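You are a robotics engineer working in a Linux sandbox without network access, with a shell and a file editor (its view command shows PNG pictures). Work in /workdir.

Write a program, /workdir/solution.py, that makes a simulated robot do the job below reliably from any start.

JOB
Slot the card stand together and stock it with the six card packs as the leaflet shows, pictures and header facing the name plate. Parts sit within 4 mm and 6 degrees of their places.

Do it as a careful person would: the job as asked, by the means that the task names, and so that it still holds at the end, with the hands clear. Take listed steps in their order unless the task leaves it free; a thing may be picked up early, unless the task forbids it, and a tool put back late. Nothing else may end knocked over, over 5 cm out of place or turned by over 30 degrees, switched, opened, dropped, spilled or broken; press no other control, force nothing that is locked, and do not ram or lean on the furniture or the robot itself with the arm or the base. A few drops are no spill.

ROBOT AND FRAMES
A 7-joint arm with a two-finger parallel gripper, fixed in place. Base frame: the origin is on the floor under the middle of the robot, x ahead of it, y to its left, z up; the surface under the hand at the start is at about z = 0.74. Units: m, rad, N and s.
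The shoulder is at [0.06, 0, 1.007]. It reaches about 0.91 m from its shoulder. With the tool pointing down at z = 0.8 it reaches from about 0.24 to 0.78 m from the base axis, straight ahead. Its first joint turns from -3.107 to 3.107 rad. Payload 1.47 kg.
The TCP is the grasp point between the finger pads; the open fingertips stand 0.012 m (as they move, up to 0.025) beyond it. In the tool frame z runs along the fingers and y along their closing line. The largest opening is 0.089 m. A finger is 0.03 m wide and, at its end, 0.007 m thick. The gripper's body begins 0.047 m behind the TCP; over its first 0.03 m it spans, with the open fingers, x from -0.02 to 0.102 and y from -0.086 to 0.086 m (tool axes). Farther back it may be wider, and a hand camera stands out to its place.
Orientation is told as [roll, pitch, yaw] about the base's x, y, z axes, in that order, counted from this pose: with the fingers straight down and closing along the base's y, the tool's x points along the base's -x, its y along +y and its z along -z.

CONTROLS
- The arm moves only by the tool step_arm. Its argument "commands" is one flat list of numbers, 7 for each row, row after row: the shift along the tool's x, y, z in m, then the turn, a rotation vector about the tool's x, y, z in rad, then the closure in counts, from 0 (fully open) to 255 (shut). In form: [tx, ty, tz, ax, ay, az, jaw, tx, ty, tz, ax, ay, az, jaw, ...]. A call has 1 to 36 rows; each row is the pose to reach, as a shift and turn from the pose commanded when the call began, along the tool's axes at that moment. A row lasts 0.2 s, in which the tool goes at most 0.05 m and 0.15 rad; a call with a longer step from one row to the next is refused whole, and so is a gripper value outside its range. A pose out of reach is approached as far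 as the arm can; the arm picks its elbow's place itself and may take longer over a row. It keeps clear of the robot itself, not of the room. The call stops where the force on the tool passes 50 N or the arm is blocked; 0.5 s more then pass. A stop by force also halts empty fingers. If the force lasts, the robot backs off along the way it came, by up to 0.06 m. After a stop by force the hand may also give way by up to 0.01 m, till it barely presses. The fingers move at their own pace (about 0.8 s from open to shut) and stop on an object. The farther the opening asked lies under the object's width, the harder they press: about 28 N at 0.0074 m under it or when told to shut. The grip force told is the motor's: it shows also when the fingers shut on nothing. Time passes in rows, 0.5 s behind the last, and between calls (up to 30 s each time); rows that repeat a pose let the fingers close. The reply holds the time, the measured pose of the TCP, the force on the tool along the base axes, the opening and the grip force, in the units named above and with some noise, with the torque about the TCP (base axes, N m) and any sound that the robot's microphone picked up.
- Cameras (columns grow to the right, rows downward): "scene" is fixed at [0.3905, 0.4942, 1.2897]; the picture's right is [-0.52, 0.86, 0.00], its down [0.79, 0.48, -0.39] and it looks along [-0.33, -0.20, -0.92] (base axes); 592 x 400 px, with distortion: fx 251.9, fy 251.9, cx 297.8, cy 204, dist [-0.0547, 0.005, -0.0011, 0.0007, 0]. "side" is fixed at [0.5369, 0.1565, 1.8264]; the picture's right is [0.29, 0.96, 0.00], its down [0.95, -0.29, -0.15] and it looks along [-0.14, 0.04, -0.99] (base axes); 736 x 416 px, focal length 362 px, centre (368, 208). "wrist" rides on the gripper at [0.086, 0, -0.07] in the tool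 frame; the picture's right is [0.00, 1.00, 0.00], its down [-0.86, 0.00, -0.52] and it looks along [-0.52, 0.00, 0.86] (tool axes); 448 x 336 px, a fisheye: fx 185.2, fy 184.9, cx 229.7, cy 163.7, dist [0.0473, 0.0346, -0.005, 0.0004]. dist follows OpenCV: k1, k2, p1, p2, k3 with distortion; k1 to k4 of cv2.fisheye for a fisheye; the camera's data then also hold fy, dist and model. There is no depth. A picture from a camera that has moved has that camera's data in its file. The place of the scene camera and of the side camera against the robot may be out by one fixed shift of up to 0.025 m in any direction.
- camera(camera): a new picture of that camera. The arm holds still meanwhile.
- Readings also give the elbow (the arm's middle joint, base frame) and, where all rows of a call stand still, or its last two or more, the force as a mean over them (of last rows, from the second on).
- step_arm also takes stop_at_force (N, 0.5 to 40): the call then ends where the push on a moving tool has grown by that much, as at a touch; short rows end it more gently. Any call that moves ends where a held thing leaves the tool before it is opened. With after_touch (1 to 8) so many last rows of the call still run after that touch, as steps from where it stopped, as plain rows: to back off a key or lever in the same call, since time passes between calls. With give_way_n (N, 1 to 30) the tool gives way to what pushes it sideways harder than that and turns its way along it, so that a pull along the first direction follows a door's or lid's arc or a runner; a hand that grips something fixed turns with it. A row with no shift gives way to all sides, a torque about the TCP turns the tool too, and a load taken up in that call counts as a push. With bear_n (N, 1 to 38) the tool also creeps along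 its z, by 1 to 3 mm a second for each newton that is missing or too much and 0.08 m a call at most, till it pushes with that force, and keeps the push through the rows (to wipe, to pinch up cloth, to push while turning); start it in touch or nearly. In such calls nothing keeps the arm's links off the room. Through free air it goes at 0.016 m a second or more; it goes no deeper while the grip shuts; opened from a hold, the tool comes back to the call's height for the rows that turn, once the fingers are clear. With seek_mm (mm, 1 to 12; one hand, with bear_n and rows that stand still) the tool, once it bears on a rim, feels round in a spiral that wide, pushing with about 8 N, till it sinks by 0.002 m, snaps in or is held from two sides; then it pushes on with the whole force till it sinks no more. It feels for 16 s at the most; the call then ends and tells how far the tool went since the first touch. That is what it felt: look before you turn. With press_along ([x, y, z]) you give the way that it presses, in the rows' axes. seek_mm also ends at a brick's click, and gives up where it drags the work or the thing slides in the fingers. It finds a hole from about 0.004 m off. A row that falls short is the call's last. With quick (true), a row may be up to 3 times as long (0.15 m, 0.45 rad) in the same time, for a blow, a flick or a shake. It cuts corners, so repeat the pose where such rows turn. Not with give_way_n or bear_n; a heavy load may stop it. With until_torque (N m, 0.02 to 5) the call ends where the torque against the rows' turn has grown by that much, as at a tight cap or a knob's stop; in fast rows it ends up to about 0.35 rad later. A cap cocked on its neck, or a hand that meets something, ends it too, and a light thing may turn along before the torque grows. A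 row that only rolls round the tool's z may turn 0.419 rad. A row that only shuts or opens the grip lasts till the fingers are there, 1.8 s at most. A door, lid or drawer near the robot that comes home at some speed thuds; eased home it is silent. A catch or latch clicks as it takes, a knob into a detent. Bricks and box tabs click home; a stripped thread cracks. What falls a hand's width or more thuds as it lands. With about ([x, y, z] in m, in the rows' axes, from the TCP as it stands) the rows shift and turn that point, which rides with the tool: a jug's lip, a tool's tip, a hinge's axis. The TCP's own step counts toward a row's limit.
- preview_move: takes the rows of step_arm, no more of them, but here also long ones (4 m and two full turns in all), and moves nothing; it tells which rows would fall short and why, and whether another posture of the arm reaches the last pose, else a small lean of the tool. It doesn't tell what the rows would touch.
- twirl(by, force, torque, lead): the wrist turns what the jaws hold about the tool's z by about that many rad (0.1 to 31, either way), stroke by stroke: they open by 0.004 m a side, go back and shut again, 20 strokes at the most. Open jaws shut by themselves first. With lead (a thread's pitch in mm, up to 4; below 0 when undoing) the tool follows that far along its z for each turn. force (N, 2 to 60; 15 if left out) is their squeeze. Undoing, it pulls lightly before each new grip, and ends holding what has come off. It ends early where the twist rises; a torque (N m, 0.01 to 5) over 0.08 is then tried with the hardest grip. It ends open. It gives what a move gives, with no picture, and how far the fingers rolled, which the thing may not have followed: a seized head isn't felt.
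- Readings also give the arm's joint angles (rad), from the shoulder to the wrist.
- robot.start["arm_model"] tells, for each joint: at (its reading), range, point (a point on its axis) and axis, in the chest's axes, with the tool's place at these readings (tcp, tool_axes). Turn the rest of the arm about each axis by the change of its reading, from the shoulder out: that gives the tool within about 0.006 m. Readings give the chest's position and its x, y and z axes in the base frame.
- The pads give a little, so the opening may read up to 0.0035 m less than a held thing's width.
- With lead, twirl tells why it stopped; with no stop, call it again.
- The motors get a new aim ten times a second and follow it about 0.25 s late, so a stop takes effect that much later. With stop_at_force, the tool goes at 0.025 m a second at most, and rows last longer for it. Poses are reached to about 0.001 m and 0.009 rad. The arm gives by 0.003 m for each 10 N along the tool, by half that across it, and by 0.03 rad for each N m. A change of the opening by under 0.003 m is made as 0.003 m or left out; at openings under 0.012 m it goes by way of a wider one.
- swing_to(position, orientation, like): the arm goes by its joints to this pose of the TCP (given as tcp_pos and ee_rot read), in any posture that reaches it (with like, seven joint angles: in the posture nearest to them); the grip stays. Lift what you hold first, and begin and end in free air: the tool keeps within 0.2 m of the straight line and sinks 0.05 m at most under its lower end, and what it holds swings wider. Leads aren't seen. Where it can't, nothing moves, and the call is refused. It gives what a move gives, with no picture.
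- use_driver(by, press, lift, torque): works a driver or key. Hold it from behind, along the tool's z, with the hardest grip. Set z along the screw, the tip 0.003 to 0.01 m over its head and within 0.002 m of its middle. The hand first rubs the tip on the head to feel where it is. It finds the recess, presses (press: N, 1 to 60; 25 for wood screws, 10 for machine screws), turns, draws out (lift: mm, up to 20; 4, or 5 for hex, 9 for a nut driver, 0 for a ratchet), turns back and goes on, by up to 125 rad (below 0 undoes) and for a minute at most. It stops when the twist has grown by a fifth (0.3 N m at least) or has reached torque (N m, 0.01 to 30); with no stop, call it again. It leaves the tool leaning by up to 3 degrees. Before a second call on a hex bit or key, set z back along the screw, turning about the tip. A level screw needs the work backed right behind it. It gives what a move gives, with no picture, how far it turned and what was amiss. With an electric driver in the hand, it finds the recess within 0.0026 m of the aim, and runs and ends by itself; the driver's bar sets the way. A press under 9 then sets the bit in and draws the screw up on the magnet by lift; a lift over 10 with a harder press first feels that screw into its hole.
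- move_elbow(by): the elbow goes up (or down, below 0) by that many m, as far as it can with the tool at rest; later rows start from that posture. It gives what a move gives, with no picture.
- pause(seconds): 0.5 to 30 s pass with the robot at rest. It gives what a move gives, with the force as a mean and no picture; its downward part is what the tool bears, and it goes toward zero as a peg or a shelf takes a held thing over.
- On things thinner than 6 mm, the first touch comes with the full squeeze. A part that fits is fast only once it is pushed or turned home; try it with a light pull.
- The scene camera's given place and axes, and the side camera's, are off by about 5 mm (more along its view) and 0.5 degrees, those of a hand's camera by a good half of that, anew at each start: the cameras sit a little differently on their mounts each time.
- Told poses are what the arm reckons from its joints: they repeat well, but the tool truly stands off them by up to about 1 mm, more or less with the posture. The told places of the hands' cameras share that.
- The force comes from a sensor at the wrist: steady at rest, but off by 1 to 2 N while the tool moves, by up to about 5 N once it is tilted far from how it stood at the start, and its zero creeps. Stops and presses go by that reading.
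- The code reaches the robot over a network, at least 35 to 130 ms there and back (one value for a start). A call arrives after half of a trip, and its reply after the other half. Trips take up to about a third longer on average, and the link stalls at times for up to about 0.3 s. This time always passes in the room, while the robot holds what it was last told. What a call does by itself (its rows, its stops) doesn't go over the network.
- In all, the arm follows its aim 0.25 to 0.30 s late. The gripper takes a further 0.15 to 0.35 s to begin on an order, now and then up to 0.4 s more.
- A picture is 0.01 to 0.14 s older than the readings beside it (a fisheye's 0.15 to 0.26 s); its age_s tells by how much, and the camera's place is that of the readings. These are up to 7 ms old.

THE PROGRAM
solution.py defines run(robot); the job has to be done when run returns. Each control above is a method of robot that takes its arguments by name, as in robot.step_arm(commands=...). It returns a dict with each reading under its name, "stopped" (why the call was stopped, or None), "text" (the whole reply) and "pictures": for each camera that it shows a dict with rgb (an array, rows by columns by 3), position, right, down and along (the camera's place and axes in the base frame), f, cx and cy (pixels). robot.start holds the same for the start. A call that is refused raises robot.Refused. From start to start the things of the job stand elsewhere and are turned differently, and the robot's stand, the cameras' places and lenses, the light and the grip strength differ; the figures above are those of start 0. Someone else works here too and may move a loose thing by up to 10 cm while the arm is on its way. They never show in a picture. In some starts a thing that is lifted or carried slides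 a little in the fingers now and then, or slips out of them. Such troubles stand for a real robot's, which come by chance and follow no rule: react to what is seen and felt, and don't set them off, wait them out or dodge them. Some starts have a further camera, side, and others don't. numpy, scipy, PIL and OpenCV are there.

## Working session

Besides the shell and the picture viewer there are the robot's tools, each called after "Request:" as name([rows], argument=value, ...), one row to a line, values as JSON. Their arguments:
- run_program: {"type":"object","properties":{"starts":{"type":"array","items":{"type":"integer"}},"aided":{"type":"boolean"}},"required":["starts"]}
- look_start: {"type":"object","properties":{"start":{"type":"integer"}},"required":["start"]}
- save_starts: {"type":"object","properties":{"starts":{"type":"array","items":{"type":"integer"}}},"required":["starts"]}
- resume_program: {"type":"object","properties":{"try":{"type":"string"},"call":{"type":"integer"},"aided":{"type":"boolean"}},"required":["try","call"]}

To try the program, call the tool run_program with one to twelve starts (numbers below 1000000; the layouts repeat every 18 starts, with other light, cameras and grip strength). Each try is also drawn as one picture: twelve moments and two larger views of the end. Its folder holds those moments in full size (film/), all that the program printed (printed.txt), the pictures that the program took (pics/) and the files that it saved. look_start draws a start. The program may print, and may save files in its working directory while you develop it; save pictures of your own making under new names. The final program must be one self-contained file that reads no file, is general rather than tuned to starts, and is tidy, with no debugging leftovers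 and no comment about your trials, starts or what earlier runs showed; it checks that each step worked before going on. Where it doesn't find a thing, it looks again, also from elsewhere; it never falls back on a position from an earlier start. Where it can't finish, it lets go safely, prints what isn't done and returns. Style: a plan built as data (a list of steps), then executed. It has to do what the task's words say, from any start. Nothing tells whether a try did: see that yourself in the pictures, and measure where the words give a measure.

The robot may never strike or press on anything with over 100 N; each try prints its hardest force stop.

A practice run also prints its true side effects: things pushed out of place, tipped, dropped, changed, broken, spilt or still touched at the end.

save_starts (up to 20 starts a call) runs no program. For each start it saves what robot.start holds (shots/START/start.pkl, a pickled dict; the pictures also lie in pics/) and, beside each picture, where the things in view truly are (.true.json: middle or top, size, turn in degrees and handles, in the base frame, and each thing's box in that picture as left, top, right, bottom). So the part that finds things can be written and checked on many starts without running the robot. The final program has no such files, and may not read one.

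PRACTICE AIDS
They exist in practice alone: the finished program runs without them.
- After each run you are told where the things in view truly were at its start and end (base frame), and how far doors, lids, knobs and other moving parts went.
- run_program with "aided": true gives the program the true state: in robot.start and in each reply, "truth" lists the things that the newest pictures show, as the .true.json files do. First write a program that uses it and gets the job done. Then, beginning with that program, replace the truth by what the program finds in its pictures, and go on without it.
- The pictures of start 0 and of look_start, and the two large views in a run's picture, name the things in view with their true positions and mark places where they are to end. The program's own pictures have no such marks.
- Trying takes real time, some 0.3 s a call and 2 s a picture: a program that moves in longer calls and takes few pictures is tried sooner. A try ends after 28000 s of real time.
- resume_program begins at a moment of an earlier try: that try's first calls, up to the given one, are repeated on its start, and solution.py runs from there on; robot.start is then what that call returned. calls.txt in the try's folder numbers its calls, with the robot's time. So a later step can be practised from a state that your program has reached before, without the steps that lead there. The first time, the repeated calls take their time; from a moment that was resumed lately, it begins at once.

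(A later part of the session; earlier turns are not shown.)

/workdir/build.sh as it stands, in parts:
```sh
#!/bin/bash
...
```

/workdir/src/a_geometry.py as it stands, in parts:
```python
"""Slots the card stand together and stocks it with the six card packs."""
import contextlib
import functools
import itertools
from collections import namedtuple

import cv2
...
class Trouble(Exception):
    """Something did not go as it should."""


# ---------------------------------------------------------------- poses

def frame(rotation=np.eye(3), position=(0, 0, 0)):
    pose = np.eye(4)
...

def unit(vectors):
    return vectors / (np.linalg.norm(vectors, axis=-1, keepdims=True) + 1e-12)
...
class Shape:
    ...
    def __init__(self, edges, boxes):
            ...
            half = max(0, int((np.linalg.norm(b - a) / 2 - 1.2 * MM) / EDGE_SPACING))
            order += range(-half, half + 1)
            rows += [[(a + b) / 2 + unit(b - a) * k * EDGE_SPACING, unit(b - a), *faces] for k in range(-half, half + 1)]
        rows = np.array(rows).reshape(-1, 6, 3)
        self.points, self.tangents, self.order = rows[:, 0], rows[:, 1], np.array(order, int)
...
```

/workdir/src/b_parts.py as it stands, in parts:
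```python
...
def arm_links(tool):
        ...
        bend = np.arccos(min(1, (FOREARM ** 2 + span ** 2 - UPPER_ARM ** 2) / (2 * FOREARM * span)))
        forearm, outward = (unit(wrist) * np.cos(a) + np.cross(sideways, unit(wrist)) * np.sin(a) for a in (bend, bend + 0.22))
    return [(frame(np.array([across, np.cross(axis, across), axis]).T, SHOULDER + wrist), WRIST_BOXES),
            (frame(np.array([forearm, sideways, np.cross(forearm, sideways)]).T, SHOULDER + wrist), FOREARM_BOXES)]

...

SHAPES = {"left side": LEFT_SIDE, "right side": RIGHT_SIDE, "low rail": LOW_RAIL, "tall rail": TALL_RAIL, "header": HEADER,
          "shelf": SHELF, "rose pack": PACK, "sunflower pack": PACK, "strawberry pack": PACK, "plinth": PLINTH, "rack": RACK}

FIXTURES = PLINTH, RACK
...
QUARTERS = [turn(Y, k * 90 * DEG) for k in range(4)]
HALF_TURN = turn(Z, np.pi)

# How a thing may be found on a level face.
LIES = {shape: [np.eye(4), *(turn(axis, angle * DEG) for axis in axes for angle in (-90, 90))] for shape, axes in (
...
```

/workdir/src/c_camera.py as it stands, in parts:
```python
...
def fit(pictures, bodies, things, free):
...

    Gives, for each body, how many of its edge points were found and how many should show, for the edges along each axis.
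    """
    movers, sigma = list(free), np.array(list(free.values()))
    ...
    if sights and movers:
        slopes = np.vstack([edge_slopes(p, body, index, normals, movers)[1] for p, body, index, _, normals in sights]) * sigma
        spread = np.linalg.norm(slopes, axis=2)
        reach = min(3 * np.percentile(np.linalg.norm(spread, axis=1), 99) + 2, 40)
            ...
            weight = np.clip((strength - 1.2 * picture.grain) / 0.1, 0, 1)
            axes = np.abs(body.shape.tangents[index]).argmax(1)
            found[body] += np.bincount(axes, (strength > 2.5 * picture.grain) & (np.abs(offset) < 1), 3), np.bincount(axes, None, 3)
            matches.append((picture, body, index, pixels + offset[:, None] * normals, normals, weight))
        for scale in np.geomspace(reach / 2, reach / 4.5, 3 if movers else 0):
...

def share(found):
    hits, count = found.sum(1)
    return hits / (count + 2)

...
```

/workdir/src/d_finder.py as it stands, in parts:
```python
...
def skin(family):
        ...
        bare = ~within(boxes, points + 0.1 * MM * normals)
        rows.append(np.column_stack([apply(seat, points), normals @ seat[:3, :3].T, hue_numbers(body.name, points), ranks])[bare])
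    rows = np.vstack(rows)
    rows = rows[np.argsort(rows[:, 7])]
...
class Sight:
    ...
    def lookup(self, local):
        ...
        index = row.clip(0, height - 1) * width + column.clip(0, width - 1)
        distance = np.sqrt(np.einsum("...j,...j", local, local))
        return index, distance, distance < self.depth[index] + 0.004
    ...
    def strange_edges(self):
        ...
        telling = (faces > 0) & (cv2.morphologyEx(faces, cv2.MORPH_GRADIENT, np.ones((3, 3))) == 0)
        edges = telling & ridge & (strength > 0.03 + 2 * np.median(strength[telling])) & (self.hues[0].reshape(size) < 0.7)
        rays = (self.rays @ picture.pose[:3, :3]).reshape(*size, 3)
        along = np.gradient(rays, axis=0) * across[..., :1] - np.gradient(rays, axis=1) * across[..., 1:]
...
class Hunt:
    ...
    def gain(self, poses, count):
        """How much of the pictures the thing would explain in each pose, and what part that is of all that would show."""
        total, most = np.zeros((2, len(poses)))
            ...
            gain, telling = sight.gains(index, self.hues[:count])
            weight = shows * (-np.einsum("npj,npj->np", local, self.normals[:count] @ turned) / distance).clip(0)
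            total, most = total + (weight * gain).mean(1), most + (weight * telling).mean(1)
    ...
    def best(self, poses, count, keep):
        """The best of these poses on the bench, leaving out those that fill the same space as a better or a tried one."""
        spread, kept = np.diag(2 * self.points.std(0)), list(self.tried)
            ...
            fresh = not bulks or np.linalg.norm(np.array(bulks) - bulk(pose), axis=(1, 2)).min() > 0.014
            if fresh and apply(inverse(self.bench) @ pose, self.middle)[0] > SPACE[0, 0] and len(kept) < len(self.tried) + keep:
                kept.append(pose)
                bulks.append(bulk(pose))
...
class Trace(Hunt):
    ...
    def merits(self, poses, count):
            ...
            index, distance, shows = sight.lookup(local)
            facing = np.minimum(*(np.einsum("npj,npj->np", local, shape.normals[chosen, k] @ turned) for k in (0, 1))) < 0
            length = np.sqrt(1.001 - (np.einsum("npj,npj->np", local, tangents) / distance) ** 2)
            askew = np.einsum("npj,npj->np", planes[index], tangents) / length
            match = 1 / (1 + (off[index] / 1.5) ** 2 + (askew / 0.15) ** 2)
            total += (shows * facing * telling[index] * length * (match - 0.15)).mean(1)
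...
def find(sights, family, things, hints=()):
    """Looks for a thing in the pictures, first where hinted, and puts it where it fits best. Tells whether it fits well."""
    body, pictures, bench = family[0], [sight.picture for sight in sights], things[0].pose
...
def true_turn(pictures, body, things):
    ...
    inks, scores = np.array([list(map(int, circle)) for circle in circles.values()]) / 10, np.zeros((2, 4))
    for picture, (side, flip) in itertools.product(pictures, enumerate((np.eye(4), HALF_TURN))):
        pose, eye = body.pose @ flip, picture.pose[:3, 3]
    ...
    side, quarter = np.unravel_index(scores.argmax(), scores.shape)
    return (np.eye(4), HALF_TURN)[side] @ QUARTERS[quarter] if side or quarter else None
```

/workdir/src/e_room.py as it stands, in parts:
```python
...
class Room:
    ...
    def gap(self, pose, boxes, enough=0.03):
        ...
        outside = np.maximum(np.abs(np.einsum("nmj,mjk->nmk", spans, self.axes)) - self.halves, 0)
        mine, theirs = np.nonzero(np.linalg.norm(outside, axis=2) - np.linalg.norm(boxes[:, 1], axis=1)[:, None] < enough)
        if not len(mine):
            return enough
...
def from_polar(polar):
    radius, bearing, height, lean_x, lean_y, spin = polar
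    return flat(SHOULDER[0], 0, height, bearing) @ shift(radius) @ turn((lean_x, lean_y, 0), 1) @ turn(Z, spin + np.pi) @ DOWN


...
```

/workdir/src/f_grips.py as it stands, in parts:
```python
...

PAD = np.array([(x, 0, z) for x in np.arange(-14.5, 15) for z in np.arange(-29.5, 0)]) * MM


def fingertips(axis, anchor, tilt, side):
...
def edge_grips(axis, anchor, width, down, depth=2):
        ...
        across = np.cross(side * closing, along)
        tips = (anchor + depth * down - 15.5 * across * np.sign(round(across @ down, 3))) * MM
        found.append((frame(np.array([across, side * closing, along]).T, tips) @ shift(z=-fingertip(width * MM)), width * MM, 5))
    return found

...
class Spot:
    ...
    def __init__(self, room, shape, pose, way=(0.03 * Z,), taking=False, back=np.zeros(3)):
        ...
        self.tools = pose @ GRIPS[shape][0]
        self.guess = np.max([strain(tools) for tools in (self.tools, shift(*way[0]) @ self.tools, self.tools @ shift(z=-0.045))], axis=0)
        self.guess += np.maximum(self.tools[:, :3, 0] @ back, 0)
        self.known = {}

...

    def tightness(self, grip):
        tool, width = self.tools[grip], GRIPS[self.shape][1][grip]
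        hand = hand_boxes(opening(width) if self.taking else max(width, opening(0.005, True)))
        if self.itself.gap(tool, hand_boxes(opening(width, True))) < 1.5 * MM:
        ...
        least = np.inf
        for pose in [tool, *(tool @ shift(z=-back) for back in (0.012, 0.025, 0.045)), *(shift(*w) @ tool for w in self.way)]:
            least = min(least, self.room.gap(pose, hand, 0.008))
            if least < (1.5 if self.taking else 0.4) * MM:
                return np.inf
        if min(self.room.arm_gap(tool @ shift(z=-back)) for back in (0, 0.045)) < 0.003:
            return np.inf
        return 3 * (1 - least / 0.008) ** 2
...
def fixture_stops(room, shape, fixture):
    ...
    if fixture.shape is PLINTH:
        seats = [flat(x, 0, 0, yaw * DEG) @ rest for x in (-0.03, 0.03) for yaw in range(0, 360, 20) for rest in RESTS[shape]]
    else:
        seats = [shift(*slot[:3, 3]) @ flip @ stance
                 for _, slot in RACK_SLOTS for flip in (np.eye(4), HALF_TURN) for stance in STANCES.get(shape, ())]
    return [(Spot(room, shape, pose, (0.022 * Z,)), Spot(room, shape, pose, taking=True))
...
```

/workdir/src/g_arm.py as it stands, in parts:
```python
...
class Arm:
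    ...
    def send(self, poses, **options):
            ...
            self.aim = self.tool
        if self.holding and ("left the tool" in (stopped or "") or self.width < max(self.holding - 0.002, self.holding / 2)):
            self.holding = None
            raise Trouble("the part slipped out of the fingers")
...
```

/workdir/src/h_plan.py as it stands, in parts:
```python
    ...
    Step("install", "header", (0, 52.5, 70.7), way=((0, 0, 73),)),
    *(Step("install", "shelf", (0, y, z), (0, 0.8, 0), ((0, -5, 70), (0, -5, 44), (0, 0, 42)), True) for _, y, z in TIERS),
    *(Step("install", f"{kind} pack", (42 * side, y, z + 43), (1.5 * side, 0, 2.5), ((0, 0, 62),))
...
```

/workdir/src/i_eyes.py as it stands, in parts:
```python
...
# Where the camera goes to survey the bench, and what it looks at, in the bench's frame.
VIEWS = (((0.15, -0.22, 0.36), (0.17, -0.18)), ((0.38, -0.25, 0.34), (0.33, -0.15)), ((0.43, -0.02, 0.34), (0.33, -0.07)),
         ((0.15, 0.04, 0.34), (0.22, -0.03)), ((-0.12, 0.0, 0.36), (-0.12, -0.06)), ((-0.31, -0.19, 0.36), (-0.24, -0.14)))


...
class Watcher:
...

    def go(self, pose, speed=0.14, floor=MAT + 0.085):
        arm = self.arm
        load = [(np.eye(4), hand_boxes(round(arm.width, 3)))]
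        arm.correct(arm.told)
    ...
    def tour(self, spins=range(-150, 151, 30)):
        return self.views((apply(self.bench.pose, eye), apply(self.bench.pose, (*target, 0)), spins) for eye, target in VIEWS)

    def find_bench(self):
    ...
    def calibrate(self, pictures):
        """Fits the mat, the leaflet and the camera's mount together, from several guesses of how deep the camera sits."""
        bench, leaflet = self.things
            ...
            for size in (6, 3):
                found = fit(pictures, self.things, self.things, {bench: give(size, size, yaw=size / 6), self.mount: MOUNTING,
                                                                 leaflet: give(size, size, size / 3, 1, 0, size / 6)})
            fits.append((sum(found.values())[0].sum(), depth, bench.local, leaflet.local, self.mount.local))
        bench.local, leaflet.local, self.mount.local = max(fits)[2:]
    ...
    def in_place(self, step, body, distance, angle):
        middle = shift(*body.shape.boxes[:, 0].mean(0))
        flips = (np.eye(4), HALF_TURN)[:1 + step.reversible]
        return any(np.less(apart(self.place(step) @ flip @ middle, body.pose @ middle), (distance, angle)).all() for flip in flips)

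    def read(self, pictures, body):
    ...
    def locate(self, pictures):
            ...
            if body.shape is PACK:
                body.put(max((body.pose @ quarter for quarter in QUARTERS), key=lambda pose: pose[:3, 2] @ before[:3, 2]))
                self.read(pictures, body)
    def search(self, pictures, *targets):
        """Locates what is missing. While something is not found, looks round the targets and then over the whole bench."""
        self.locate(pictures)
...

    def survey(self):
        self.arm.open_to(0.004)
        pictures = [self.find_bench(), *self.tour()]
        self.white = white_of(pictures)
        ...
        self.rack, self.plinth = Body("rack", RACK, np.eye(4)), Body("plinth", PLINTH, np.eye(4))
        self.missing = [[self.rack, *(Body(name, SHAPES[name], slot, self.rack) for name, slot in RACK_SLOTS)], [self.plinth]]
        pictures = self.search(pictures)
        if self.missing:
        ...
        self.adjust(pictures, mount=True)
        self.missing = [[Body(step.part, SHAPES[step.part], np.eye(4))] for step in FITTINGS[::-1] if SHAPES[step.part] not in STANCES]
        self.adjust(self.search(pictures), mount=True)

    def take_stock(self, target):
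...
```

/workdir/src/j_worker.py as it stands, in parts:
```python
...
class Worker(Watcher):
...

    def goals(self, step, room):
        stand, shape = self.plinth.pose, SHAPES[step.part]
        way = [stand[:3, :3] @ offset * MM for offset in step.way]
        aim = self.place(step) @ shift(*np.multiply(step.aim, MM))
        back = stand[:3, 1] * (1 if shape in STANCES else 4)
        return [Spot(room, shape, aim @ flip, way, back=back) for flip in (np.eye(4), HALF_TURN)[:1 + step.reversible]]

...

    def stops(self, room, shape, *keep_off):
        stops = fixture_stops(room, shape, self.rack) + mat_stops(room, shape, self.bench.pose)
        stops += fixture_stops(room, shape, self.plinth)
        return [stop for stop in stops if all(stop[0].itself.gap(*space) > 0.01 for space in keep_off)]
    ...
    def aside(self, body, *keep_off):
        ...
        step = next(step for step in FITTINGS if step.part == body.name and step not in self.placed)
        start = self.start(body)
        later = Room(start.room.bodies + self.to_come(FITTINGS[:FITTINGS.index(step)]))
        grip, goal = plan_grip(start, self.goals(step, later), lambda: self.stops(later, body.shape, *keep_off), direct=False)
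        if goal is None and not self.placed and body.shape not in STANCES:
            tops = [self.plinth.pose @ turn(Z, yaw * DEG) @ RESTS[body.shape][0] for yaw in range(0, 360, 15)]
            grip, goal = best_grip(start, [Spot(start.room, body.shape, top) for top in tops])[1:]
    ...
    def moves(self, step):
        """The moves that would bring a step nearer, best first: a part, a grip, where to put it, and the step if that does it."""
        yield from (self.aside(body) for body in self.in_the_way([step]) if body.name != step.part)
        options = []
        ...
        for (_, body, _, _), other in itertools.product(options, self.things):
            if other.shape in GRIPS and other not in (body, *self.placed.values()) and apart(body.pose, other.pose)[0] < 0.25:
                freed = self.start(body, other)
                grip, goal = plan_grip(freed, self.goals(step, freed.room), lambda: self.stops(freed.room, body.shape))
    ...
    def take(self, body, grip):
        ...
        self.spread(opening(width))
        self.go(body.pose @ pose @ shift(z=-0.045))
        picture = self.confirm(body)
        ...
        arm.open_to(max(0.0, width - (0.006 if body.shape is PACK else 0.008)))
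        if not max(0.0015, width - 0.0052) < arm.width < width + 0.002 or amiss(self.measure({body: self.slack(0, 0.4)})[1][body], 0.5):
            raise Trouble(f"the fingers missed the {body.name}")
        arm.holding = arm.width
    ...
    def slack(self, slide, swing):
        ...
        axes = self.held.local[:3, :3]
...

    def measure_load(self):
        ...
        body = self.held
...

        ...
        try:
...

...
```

```bash
cd /workdir && cat > e.py <<'E'
from ed import sub
A,B,C,D,E_,F,G,H,I,J='a_geometry.py b_parts.py c_camera.py d_finder.py e_room.py f_grips.py g_arm.py h_plan.py i_eyes.py j_worker.py'.split()
sub(A,'"""Slots the card stand together and stocks it with the six card packs."""','''"""Slots the card stand together and stocks it with the six card packs.

The hand's camera finds every part by fitting its known shape to the pictures. PLAN lists the steps in the leaflet's
order. For each one a Worker picks a grip and a free way, measures the part in the fingers against the stand, lowers it
by feel and checks where it ended. After any trouble it looks again and plans anew from what it sees.
"""''')
sub(A,'''            order += range(-half, half + 1)
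            rows += [[(a + b) / 2 + unit(b - a) * k * EDGE_SPACING, unit(b - a), *faces] for k in range(-half, half + 1)]
''','''            ticks, tangent = range(-half, half + 1), unit(b - a)
            order += ticks
            rows += [[(a + b) / 2 + tangent * k * EDGE_SPACING, tangent, *faces] for k in ticks]
''')
sub(B,'''        forearm, outward = (unit(wrist) * np.cos(a) + np.cross(sideways, unit(wrist)) * np.sin(a) for a in (bend, bend + 0.22))
''','''        forearm, outward = (unit(wrist) * np.cos(a) + np.cross(sideways, unit(wrist)) * np.sin(a)
                            for a in (bend, bend + 0.22))
''')
sub(B,'''SHAPES = {"left side": LEFT_SIDE, "right side": RIGHT_SIDE, "low rail": LOW_RAIL, "tall rail": TALL_RAIL, "header": HEADER,
          "shelf": SHELF, "rose pack": PACK, "sunflower pack": PACK, "strawberry pack": PACK, "plinth": PLINTH, "rack": RACK}
''','''SHAPES = {"left side": LEFT_SIDE, "right side": RIGHT_SIDE, "low rail": LOW_RAIL, "tall rail": TALL_RAIL,
          "header": HEADER, "shelf": SHELF, "rose pack": PACK, "sunflower pack": PACK, "strawberry pack": PACK}
''')
sub(C,'''    Gives, for each body, how many of its edge points were found and how many should show, for the edges along each axis.
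''','''    Gives, for each body, how many edge points were found and how many should show, for the edges along each axis.
''')
sub(C,'''        slopes = np.vstack([edge_slopes(p, body, index, normals, movers)[1] for p, body, index, _, normals in sights]) * sigma
''','''        slopes = sigma * np.vstack([edge_slopes(p, body, index, normals, movers)[1]
                                    for p, body, index, _, normals in sights])
''')
sub(C,'''            axes = np.abs(body.shape.tangents[index]).argmax(1)
            found[body] += np.bincount(axes, (strength > 2.5 * picture.grain) & (np.abs(offset) < 1), 3), np.bincount(axes, None, 3)
''','''            hits = (strength > 2.5 * picture.grain) & (np.abs(offset) < 1)
            axes = np.abs(body.shape.tangents[index]).argmax(1)
            found[body] += np.bincount(axes, hits, 3), np.bincount(axes, None, 3)
''')
sub(C,'''def share(found):
''','''def share(found):
    """What part of a thing's edges was found."""
''')
sub(D,'''        rows.append(np.column_stack([apply(seat, points), normals @ seat[:3, :3].T, hue_numbers(body.name, points), ranks])[bare])
''','''        columns = apply(seat, points), normals @ seat[:3, :3].T, hue_numbers(body.name, points), ranks
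        rows.append(np.column_stack(columns)[bare])
''')
sub(D,'''        edges = telling & ridge & (strength > 0.03 + 2 * np.median(strength[telling])) & (self.hues[0].reshape(size) < 0.7)
''','''        strong = strength > 0.03 + 2 * np.median(strength[telling])
        edges = telling & ridge & strong & (self.hues[0].reshape(size) < 0.7)
''')
sub(D,'''"""How much of the pictures the thing would explain in each pose, and what part that is of all that would show."""''',
'''"""How much of the pictures the thing explains in each pose, and what part that is of all that would show."""''')
sub(D,'''"""The best of these poses on the bench, leaving out those that fill the same space as a better or a tried one."""''',
'''"""The best of these poses on the bench, less those that fill the same space as a better or a tried one."""''')
sub(D,'''            if fresh and apply(inverse(self.bench) @ pose, self.middle)[0] > SPACE[0, 0] and len(kept) < len(self.tried) + keep:
''','''            on_bench = apply(inverse(self.bench) @ pose, self.middle)[0] > SPACE[0, 0]
            if fresh and on_bench and len(kept) < len(self.tried) + keep:
''')
sub(D,'''            facing = np.minimum(*(np.einsum("npj,npj->np", local, shape.normals[chosen, k] @ turned) for k in (0, 1))) < 0
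            length = np.sqrt(1.001 - (np.einsum("npj,npj->np", local, tangents) / distance) ** 2)
            askew = np.einsum("npj,npj->np", planes[index], tangents) / length
''','''            facing = np.minimum(*(dot(local, shape.normals[chosen, k] @ turned) for k in (0, 1))) < 0
            length = np.sqrt(1.001 - (dot(local, tangents) / distance) ** 2)
            askew = dot(planes[index], tangents) / length
''')
sub(D,'np.einsum("npj,npj->np", local, self.normals[:count] @ turned)','dot(local, self.normals[:count] @ turned)')
sub(D,'np.einsum("...j,...j", local, local)','dot(local, local)')
sub(A,'''def unit(vectors):''','''def dot(a, b):
    return np.einsum("...j,...j", a, b)


def unit(vectors):''')
sub(D,'''"""Looks for a thing in the pictures, first where hinted, and puts it where it fits best. Tells whether it fits well."""''',
'''"""Looks for a thing, first where hinted, and puts it where it fits the pictures best. Tells if it fits well."""''')
sub(E_,'''        mine, theirs = np.nonzero(np.linalg.norm(outside, axis=2) - np.linalg.norm(boxes[:, 1], axis=1)[:, None] < enough)
''','''        radii = np.linalg.norm(boxes[:, 1], axis=1)[:, None]
        mine, theirs = np.nonzero(np.linalg.norm(outside, axis=2) - radii < enough)
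''')
sub(E_,'''    return flat(SHOULDER[0], 0, height, bearing) @ shift(radius) @ turn((lean_x, lean_y, 0), 1) @ turn(Z, spin + np.pi) @ DOWN
''','''    rotation = turn((lean_x, lean_y, 0), 1) @ turn(Z, spin + np.pi) @ DOWN
    return flat(SHOULDER[0], 0, height, bearing) @ shift(radius) @ rotation
''')
sub(F,'''        tips = (anchor + depth * down - 15.5 * across * np.sign(round(across @ down, 3))) * MM
        found.append((frame(np.array([across, side * closing, along]).T, tips) @ shift(z=-fingertip(width * MM)), width * MM, 5))
''','''        tips = frame(np.array([across, side * closing, along]).T,
                     (anchor + depth * down - 15.5 * across * np.sign(round(across @ down, 3))) * MM)
        found.append((tips @ shift(z=-fingertip(width * MM)), width * MM, 5))
''')
sub(F,'''        self.guess = np.max([strain(tools) for tools in (self.tools, shift(*way[0]) @ self.tools, self.tools @ shift(z=-0.045))], axis=0)
        self.guess += np.maximum(self.tools[:, :3, 0] @ back, 0)
''','''        passes = np.array([self.tools, shift(*way[0]) @ self.tools, self.tools @ STAND_OFF])
        self.guess = strain(passes).max(0) + np.maximum(self.tools[:, :3, 0] @ back, 0)
''')
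sub(F,'''        for pose in [tool, *(tool @ shift(z=-back) for back in (0.012, 0.025, 0.045)), *(shift(*w) @ tool for w in self.way)]:
''','''        for pose in [tool, *line(tool, tool @ STAND_OFF, 0.016), *(shift(*offset) @ tool for offset in self.way)]:
''')
sub(F,'''        if min(self.room.arm_gap(tool @ shift(z=-back)) for back in (0, 0.045)) < 0.003:
''','''        if min(self.room.arm_gap(tool), self.room.arm_gap(tool @ STAND_OFF)) < 0.003:
''')
sub(F,'''    def tightness(self, grip):
''','''    def tightness(self, grip):
        """What it costs that the hand has little room here; infinite if it has none."""
''')
sub(F,'''for z in np.arange(-29.5, 0)]) * MM
''','''for z in np.arange(-29.5, 0)]) * MM
STAND_OFF = shift(z=-0.045)
''')
sub(J,'body.pose @ pose @ shift(z=-0.045)','body.pose @ pose @ STAND_OFF')
sub(J,'arm.aim @ shift(z=-0.045)','arm.aim @ STAND_OFF')
sub(F,'''        seats = [flat(x, 0, 0, yaw * DEG) @ rest for x in (-0.03, 0.03) for yaw in range(0, 360, 20) for rest in RESTS[shape]]
''','''        seats = [flat(x, 0, 0, yaw * DEG) @ rest
                 for x in (-0.03, 0.03) for yaw in range(0, 360, 20) for rest in RESTS[shape]]
''')
sub(G,'''        if self.holding and ("left the tool" in (stopped or "") or self.width < max(self.holding - 0.002, self.holding / 2)):
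''','''        gone = "left the tool" in (stopped or "")
        if self.holding and (gone or self.width < max(self.holding - 0.002, self.holding / 2)):
''')
sub(H,'''(0, 0, 42)), True) for _, y, z in TIERS),''','''(0, 0, 42)), reversible=True)
      for _, y, z in TIERS),''')
sub(I,'''VIEWS = (((0.15, -0.22, 0.36), (0.17, -0.18)), ((0.38, -0.25, 0.34), (0.33, -0.15)), ((0.43, -0.02, 0.34), (0.33, -0.07)),
         ((0.15, 0.04, 0.34), (0.22, -0.03)), ((-0.12, 0.0, 0.36), (-0.12, -0.06)), ((-0.31, -0.19, 0.36), (-0.24, -0.14)))
''','''VIEWS = (((0.15, -0.22, 0.36), (0.17, -0.18, 0)), ((0.38, -0.25, 0.34), (0.33, -0.15, 0)),
         ((0.43, -0.02, 0.34), (0.33, -0.07, 0)), ((0.15, 0.04, 0.34), (0.22, -0.03, 0)),
         ((-0.12, 0.0, 0.36), (-0.12, -0.06, 0)), ((-0.31, -0.19, 0.36), (-0.24, -0.14, 0)))
''')
sub(I,'''        return self.views((apply(self.bench.pose, eye), apply(self.bench.pose, (*target, 0)), spins) for eye, target in VIEWS)
''','''        """Pictures of the whole bench."""
        return self.views((*apply(self.bench.pose, view), spins) for view in VIEWS)
''')
sub(I,'''"""Fits the mat, the leaflet and the camera's mount together, from several guesses of how deep the camera sits."""''',
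'''"""Fits mat, leaflet and the camera's mount together, from several guesses of how deep the camera sits."""''')
sub(I,'''                found = fit(pictures, self.things, self.things, {bench: give(size, size, yaw=size / 6), self.mount: MOUNTING,
                                                                 leaflet: give(size, size, size / 3, 1, 0, size / 6)})
''','''                free = {bench: give(size, size, yaw=size / 6), leaflet: give(size, size, size / 3, 1, 0, size / 6),
                        self.mount: MOUNTING}
                found = fit(pictures, self.things, self.things, free)
''')
sub(I,'''        flips = (np.eye(4), HALF_TURN)[:1 + step.reversible]
        return any(np.less(apart(self.place(step) @ flip @ middle, body.pose @ middle), (distance, angle)).all() for flip in flips)
''','''        errors = [apart(self.place(step) @ flip @ middle, body.pose @ middle) for flip in FLIPS[:1 + step.reversible]]
        return np.less(errors, (distance, angle)).all(1).any()
''')
sub(B,'HALF_TURN = turn(Z, np.pi)\n','HALF_TURN = turn(Z, np.pi)\nFLIPS = np.eye(4), HALF_TURN\n')
sub(D,'enumerate((np.eye(4), HALF_TURN))','enumerate(FLIPS)')
sub(D,'return (np.eye(4), HALF_TURN)[side]','return FLIPS[side]')
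sub(F,'for flip in (np.eye(4), HALF_TURN) for','for flip in FLIPS for')
sub(J,'(np.eye(4), HALF_TURN)[:1','FLIPS[:1')
sub(I,'''body.put(max((body.pose @ quarter for quarter in QUARTERS), key=lambda pose: pose[:3, 2] @ before[:3, 2]))''',
'''body.put(max(body.pose @ QUARTERS, key=lambda pose: pose[:3, 2] @ before[:3, 2]))''')
sub(I,'''"""Locates what is missing. While something is not found, looks round the targets and then over the whole bench."""''',
'''"""Locates what is missing. While something is not found, looks round the targets, then over the whole bench."""''')
sub(I,'''        self.missing = [[self.rack, *(Body(name, SHAPES[name], slot, self.rack) for name, slot in RACK_SLOTS)], [self.plinth]]
''','''        panels = [Body(name, SHAPES[name], slot, self.rack) for name, slot in RACK_SLOTS]
        self.missing = [[self.rack, *panels], [self.plinth]]
''')
sub(I,'''        self.missing = [[Body(step.part, SHAPES[step.part], np.eye(4))] for step in FITTINGS[::-1] if SHAPES[step.part] not in STANCES]
''','''        self.missing = [[Body(step.part, SHAPES[step.part], np.eye(4))]
                        for step in FITTINGS[::-1] if SHAPES[step.part] in (SHELF, PACK)]
''')
sub(I,'''    def survey(self):
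''','''    def survey(self):
        """Finds the bench, then the rack with its panels and the plinth, then the shelves and the packs."""
''')
sub(J,'''        start = self.start(body)
        later = Room(start.room.bodies + self.to_come(FITTINGS[:FITTINGS.index(step)]))
        grip, goal = plan_grip(start, self.goals(step, later), lambda: self.stops(later, body.shape, *keep_off), direct=False)
''','''        start = self.start(body)
        later = Room(start.room.bodies + self.to_come(FITTINGS[:FITTINGS.index(step)]))
        goals = self.goals(step, later)
        grip, goal = plan_grip(start, goals, lambda: self.stops(later, body.shape, *keep_off), direct=False)
''')
sub(J,'''        """The moves that would bring a step nearer, best first: a part, a grip, where to put it, and the step if that does it."""
''','''        """The moves that would bring a step nearer, best first.

        A move is a part, a grip, where to put the part, and the step if that completes it.
        """
''')
sub(J,'''            if other.shape in GRIPS and other not in (body, *self.placed.values()) and apart(body.pose, other.pose)[0] < 0.25:
''','''            near = apart(body.pose, other.pose)[0] < 0.25
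            if near and other.shape in GRIPS and other not in (body, *self.placed.values()):
''')
sub(J,'''        if not max(0.0015, width - 0.0052) < arm.width < width + 0.002 or amiss(self.measure({body: self.slack(0, 0.4)})[1][body], 0.5):
''','''        gripped = max(0.0015, width - 0.0052) < arm.width < width + 0.002
        if not gripped or amiss(self.measure({body: self.slack(0, 0.4)})[1][body], 0.5):
''')
sub(J,'''"""How far the held part may be off in the fingers, when it may have slid down by so many mm and swung by so many degrees."""''',
'''"""The give of the held part in the fingers, if it may have slid down and swung by so many mm and degrees."""''')
sub(J,'''        return give(*(0.8 - 0.3 * closing + slide * down + (swing - 0.4) * (1 - closing)), *(0.4 + (swing - 0.4) * (0.3 + 0.7 * closing)))
''','''        return give(*(0.8 - 0.3 * closing + slide * down + (swing - 0.4) * (1 - closing)),
                    *(0.4 + (swing - 0.4) * (0.3 + 0.7 * closing)))
''')
sub(J,'''"""Measures the held part against the stand. It is taken to have swung only if that fits the picture clearly better."""''',
'''"""Measures the held part against the stand. It counts as swung only if that fits the picture clearly better."""''')
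sub(J,'''    def goals(self, step, room):
''','''    def goals(self, step, room):
        """The spots in the stand that would do for a step."""
''')
sub(J,'''    def stops(self, room, shape, *keep_off):
''','''    def stops(self, room, shape, *keep_off):
        """All stopovers for a part that are clear of these spaces."""
''')
sub(J,'''    def shift_part(self, body, grip, goal, step):
''','''    def shift_part(self, body, grip, goal, step):
        """Carries out one move, and remembers the grip if it fails."""
''')
sub(I,'''    def go(self, pose, speed=0.14, floor=MAT + 0.085):
''','''    def go(self, pose, speed=0.14, floor=MAT + 0.085):
        """Takes the hand, with what it holds, over everything to a pose."""
''')
sub(J,'''            except Trouble as trouble:
                last = trouble
''','''            except (Trouble, ArithmeticError, LookupError, ValueError) as trouble:
                last = trouble
''')
sub(J,'''    def withdraw(self):
''','''    def withdraw(self):
        """Lets go safely of anything still held and raises the hand well clear."""
''')
E
python3 e.py && ./build.sh && awk 'length>120{print FILENAME":"FNR": "$0}' src/[a-y]_*.py; python3 - <<'E'
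import ast,re,collections
s=open('/workdir/solution.py').read(); t=ast.parse(s)
names=collections.Counter(re.findall(r'[A-Za-z_]\w*',s))
for n in ast.walk(t):
    if isinstance(n,(ast.FunctionDef,ast.ClassDef)) and names[n.name]<2: print('unused',n.name)
    if isinstance(n,ast.FunctionDef):
        st={x.id for x in ast.walk(n) if isinstance(x,ast.Name) and isinstance(x.ctx,ast.Store)}|{a.arg for a in n.args.args}
        ld={x.id for x in ast.walk(n) if isinstance(x,ast.Name) and isinstance(x.ctx,ast.Load)}
        if st-ld-{'_','self'}: print(n.name,st-ld-{'_','self'})
for n in t.body:
    if isinstance(n,ast.Assign):
        for x in ast.walk(n.targets[0]):
            if isinstance(x,ast.Name) and names[x.id]<2: print('unused',x.id)
for m in re.findall(r'self\.(\w+)',s):
    if len(re.findall(r'\.'+m+r'\b',s))<2: print('attr once',m)
print(len(s.split('\n')))
E
```

```text
unused run
attr once seeds
attr once wires
attr once tightness
attr once hints
attr once find_bench
attr once calibrate
attr once confirm
attr once measure_load
attr once take
attr once moves
attr once install
1927
```

```bash
cd /workdir && cat > e.py <<'E'
from ed import sub
A,J='a_geometry.py','j_worker.py'
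sub(A,'''    """Something did not go as it should."""
''','''    """Something did not go as it should."""


# Pictures that make no sense can also upset the arithmetic.
TROUBLES = Trouble, ArithmeticError, LookupError, ValueError
''')
sub(J,'except (Trouble, ArithmeticError, LookupError, ValueError) as trouble','except TROUBLES as trouble')
sub(J,'contextlib.suppress(Trouble)','contextlib.suppress(*TROUBLES)',0)
E
python3 e.py; sed -e '/^PLAN/d' -e 's/b.shape in STANCES and/b.shape in (SHELF, PACK) and/' -e 's/< 0.6:/< 0.35:/' -e 's/uniform(.15, 1)/uniform(.1, .95)/' -e 's/self.fails > 4/self.fails > 6/' src/z_drop.py > src/z_drop3.py; cat src/z_drop3.py | head -12 | cut -c1-150; ./build.sh z_dev.py z_drop3.py
```

```text
# dev only: lets go of panels on the way, to exercise the recovery
Logged = Worker
class Worker(Logged):
    def __init__(self, robot):
        super().__init__(robot); self.dropped = set(); self.rng = np.random.default_rng(int(abs(robot.start['joint angles'][0]) * 1e3 + robot.start['p
    def go(self, pose, speed=0.14, floor=MAT + 0.085):
        b, arm = self.held, self.arm
        if b and b.shape in (SHELF, PACK) and b not in self.dropped and self.rng.random() < 0.35:
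            self.dropped.add(b)
            legs = route(self.room(b), [(np.eye(4), hand_boxes(round(arm.width, 3))), (b.local, b.shape.boxes)], arm.aim, pose, arm.spin, floor)
            P = sum(legs, []); k = int(len(P) * self.rng.uniform(.1, .95)) + 1
```

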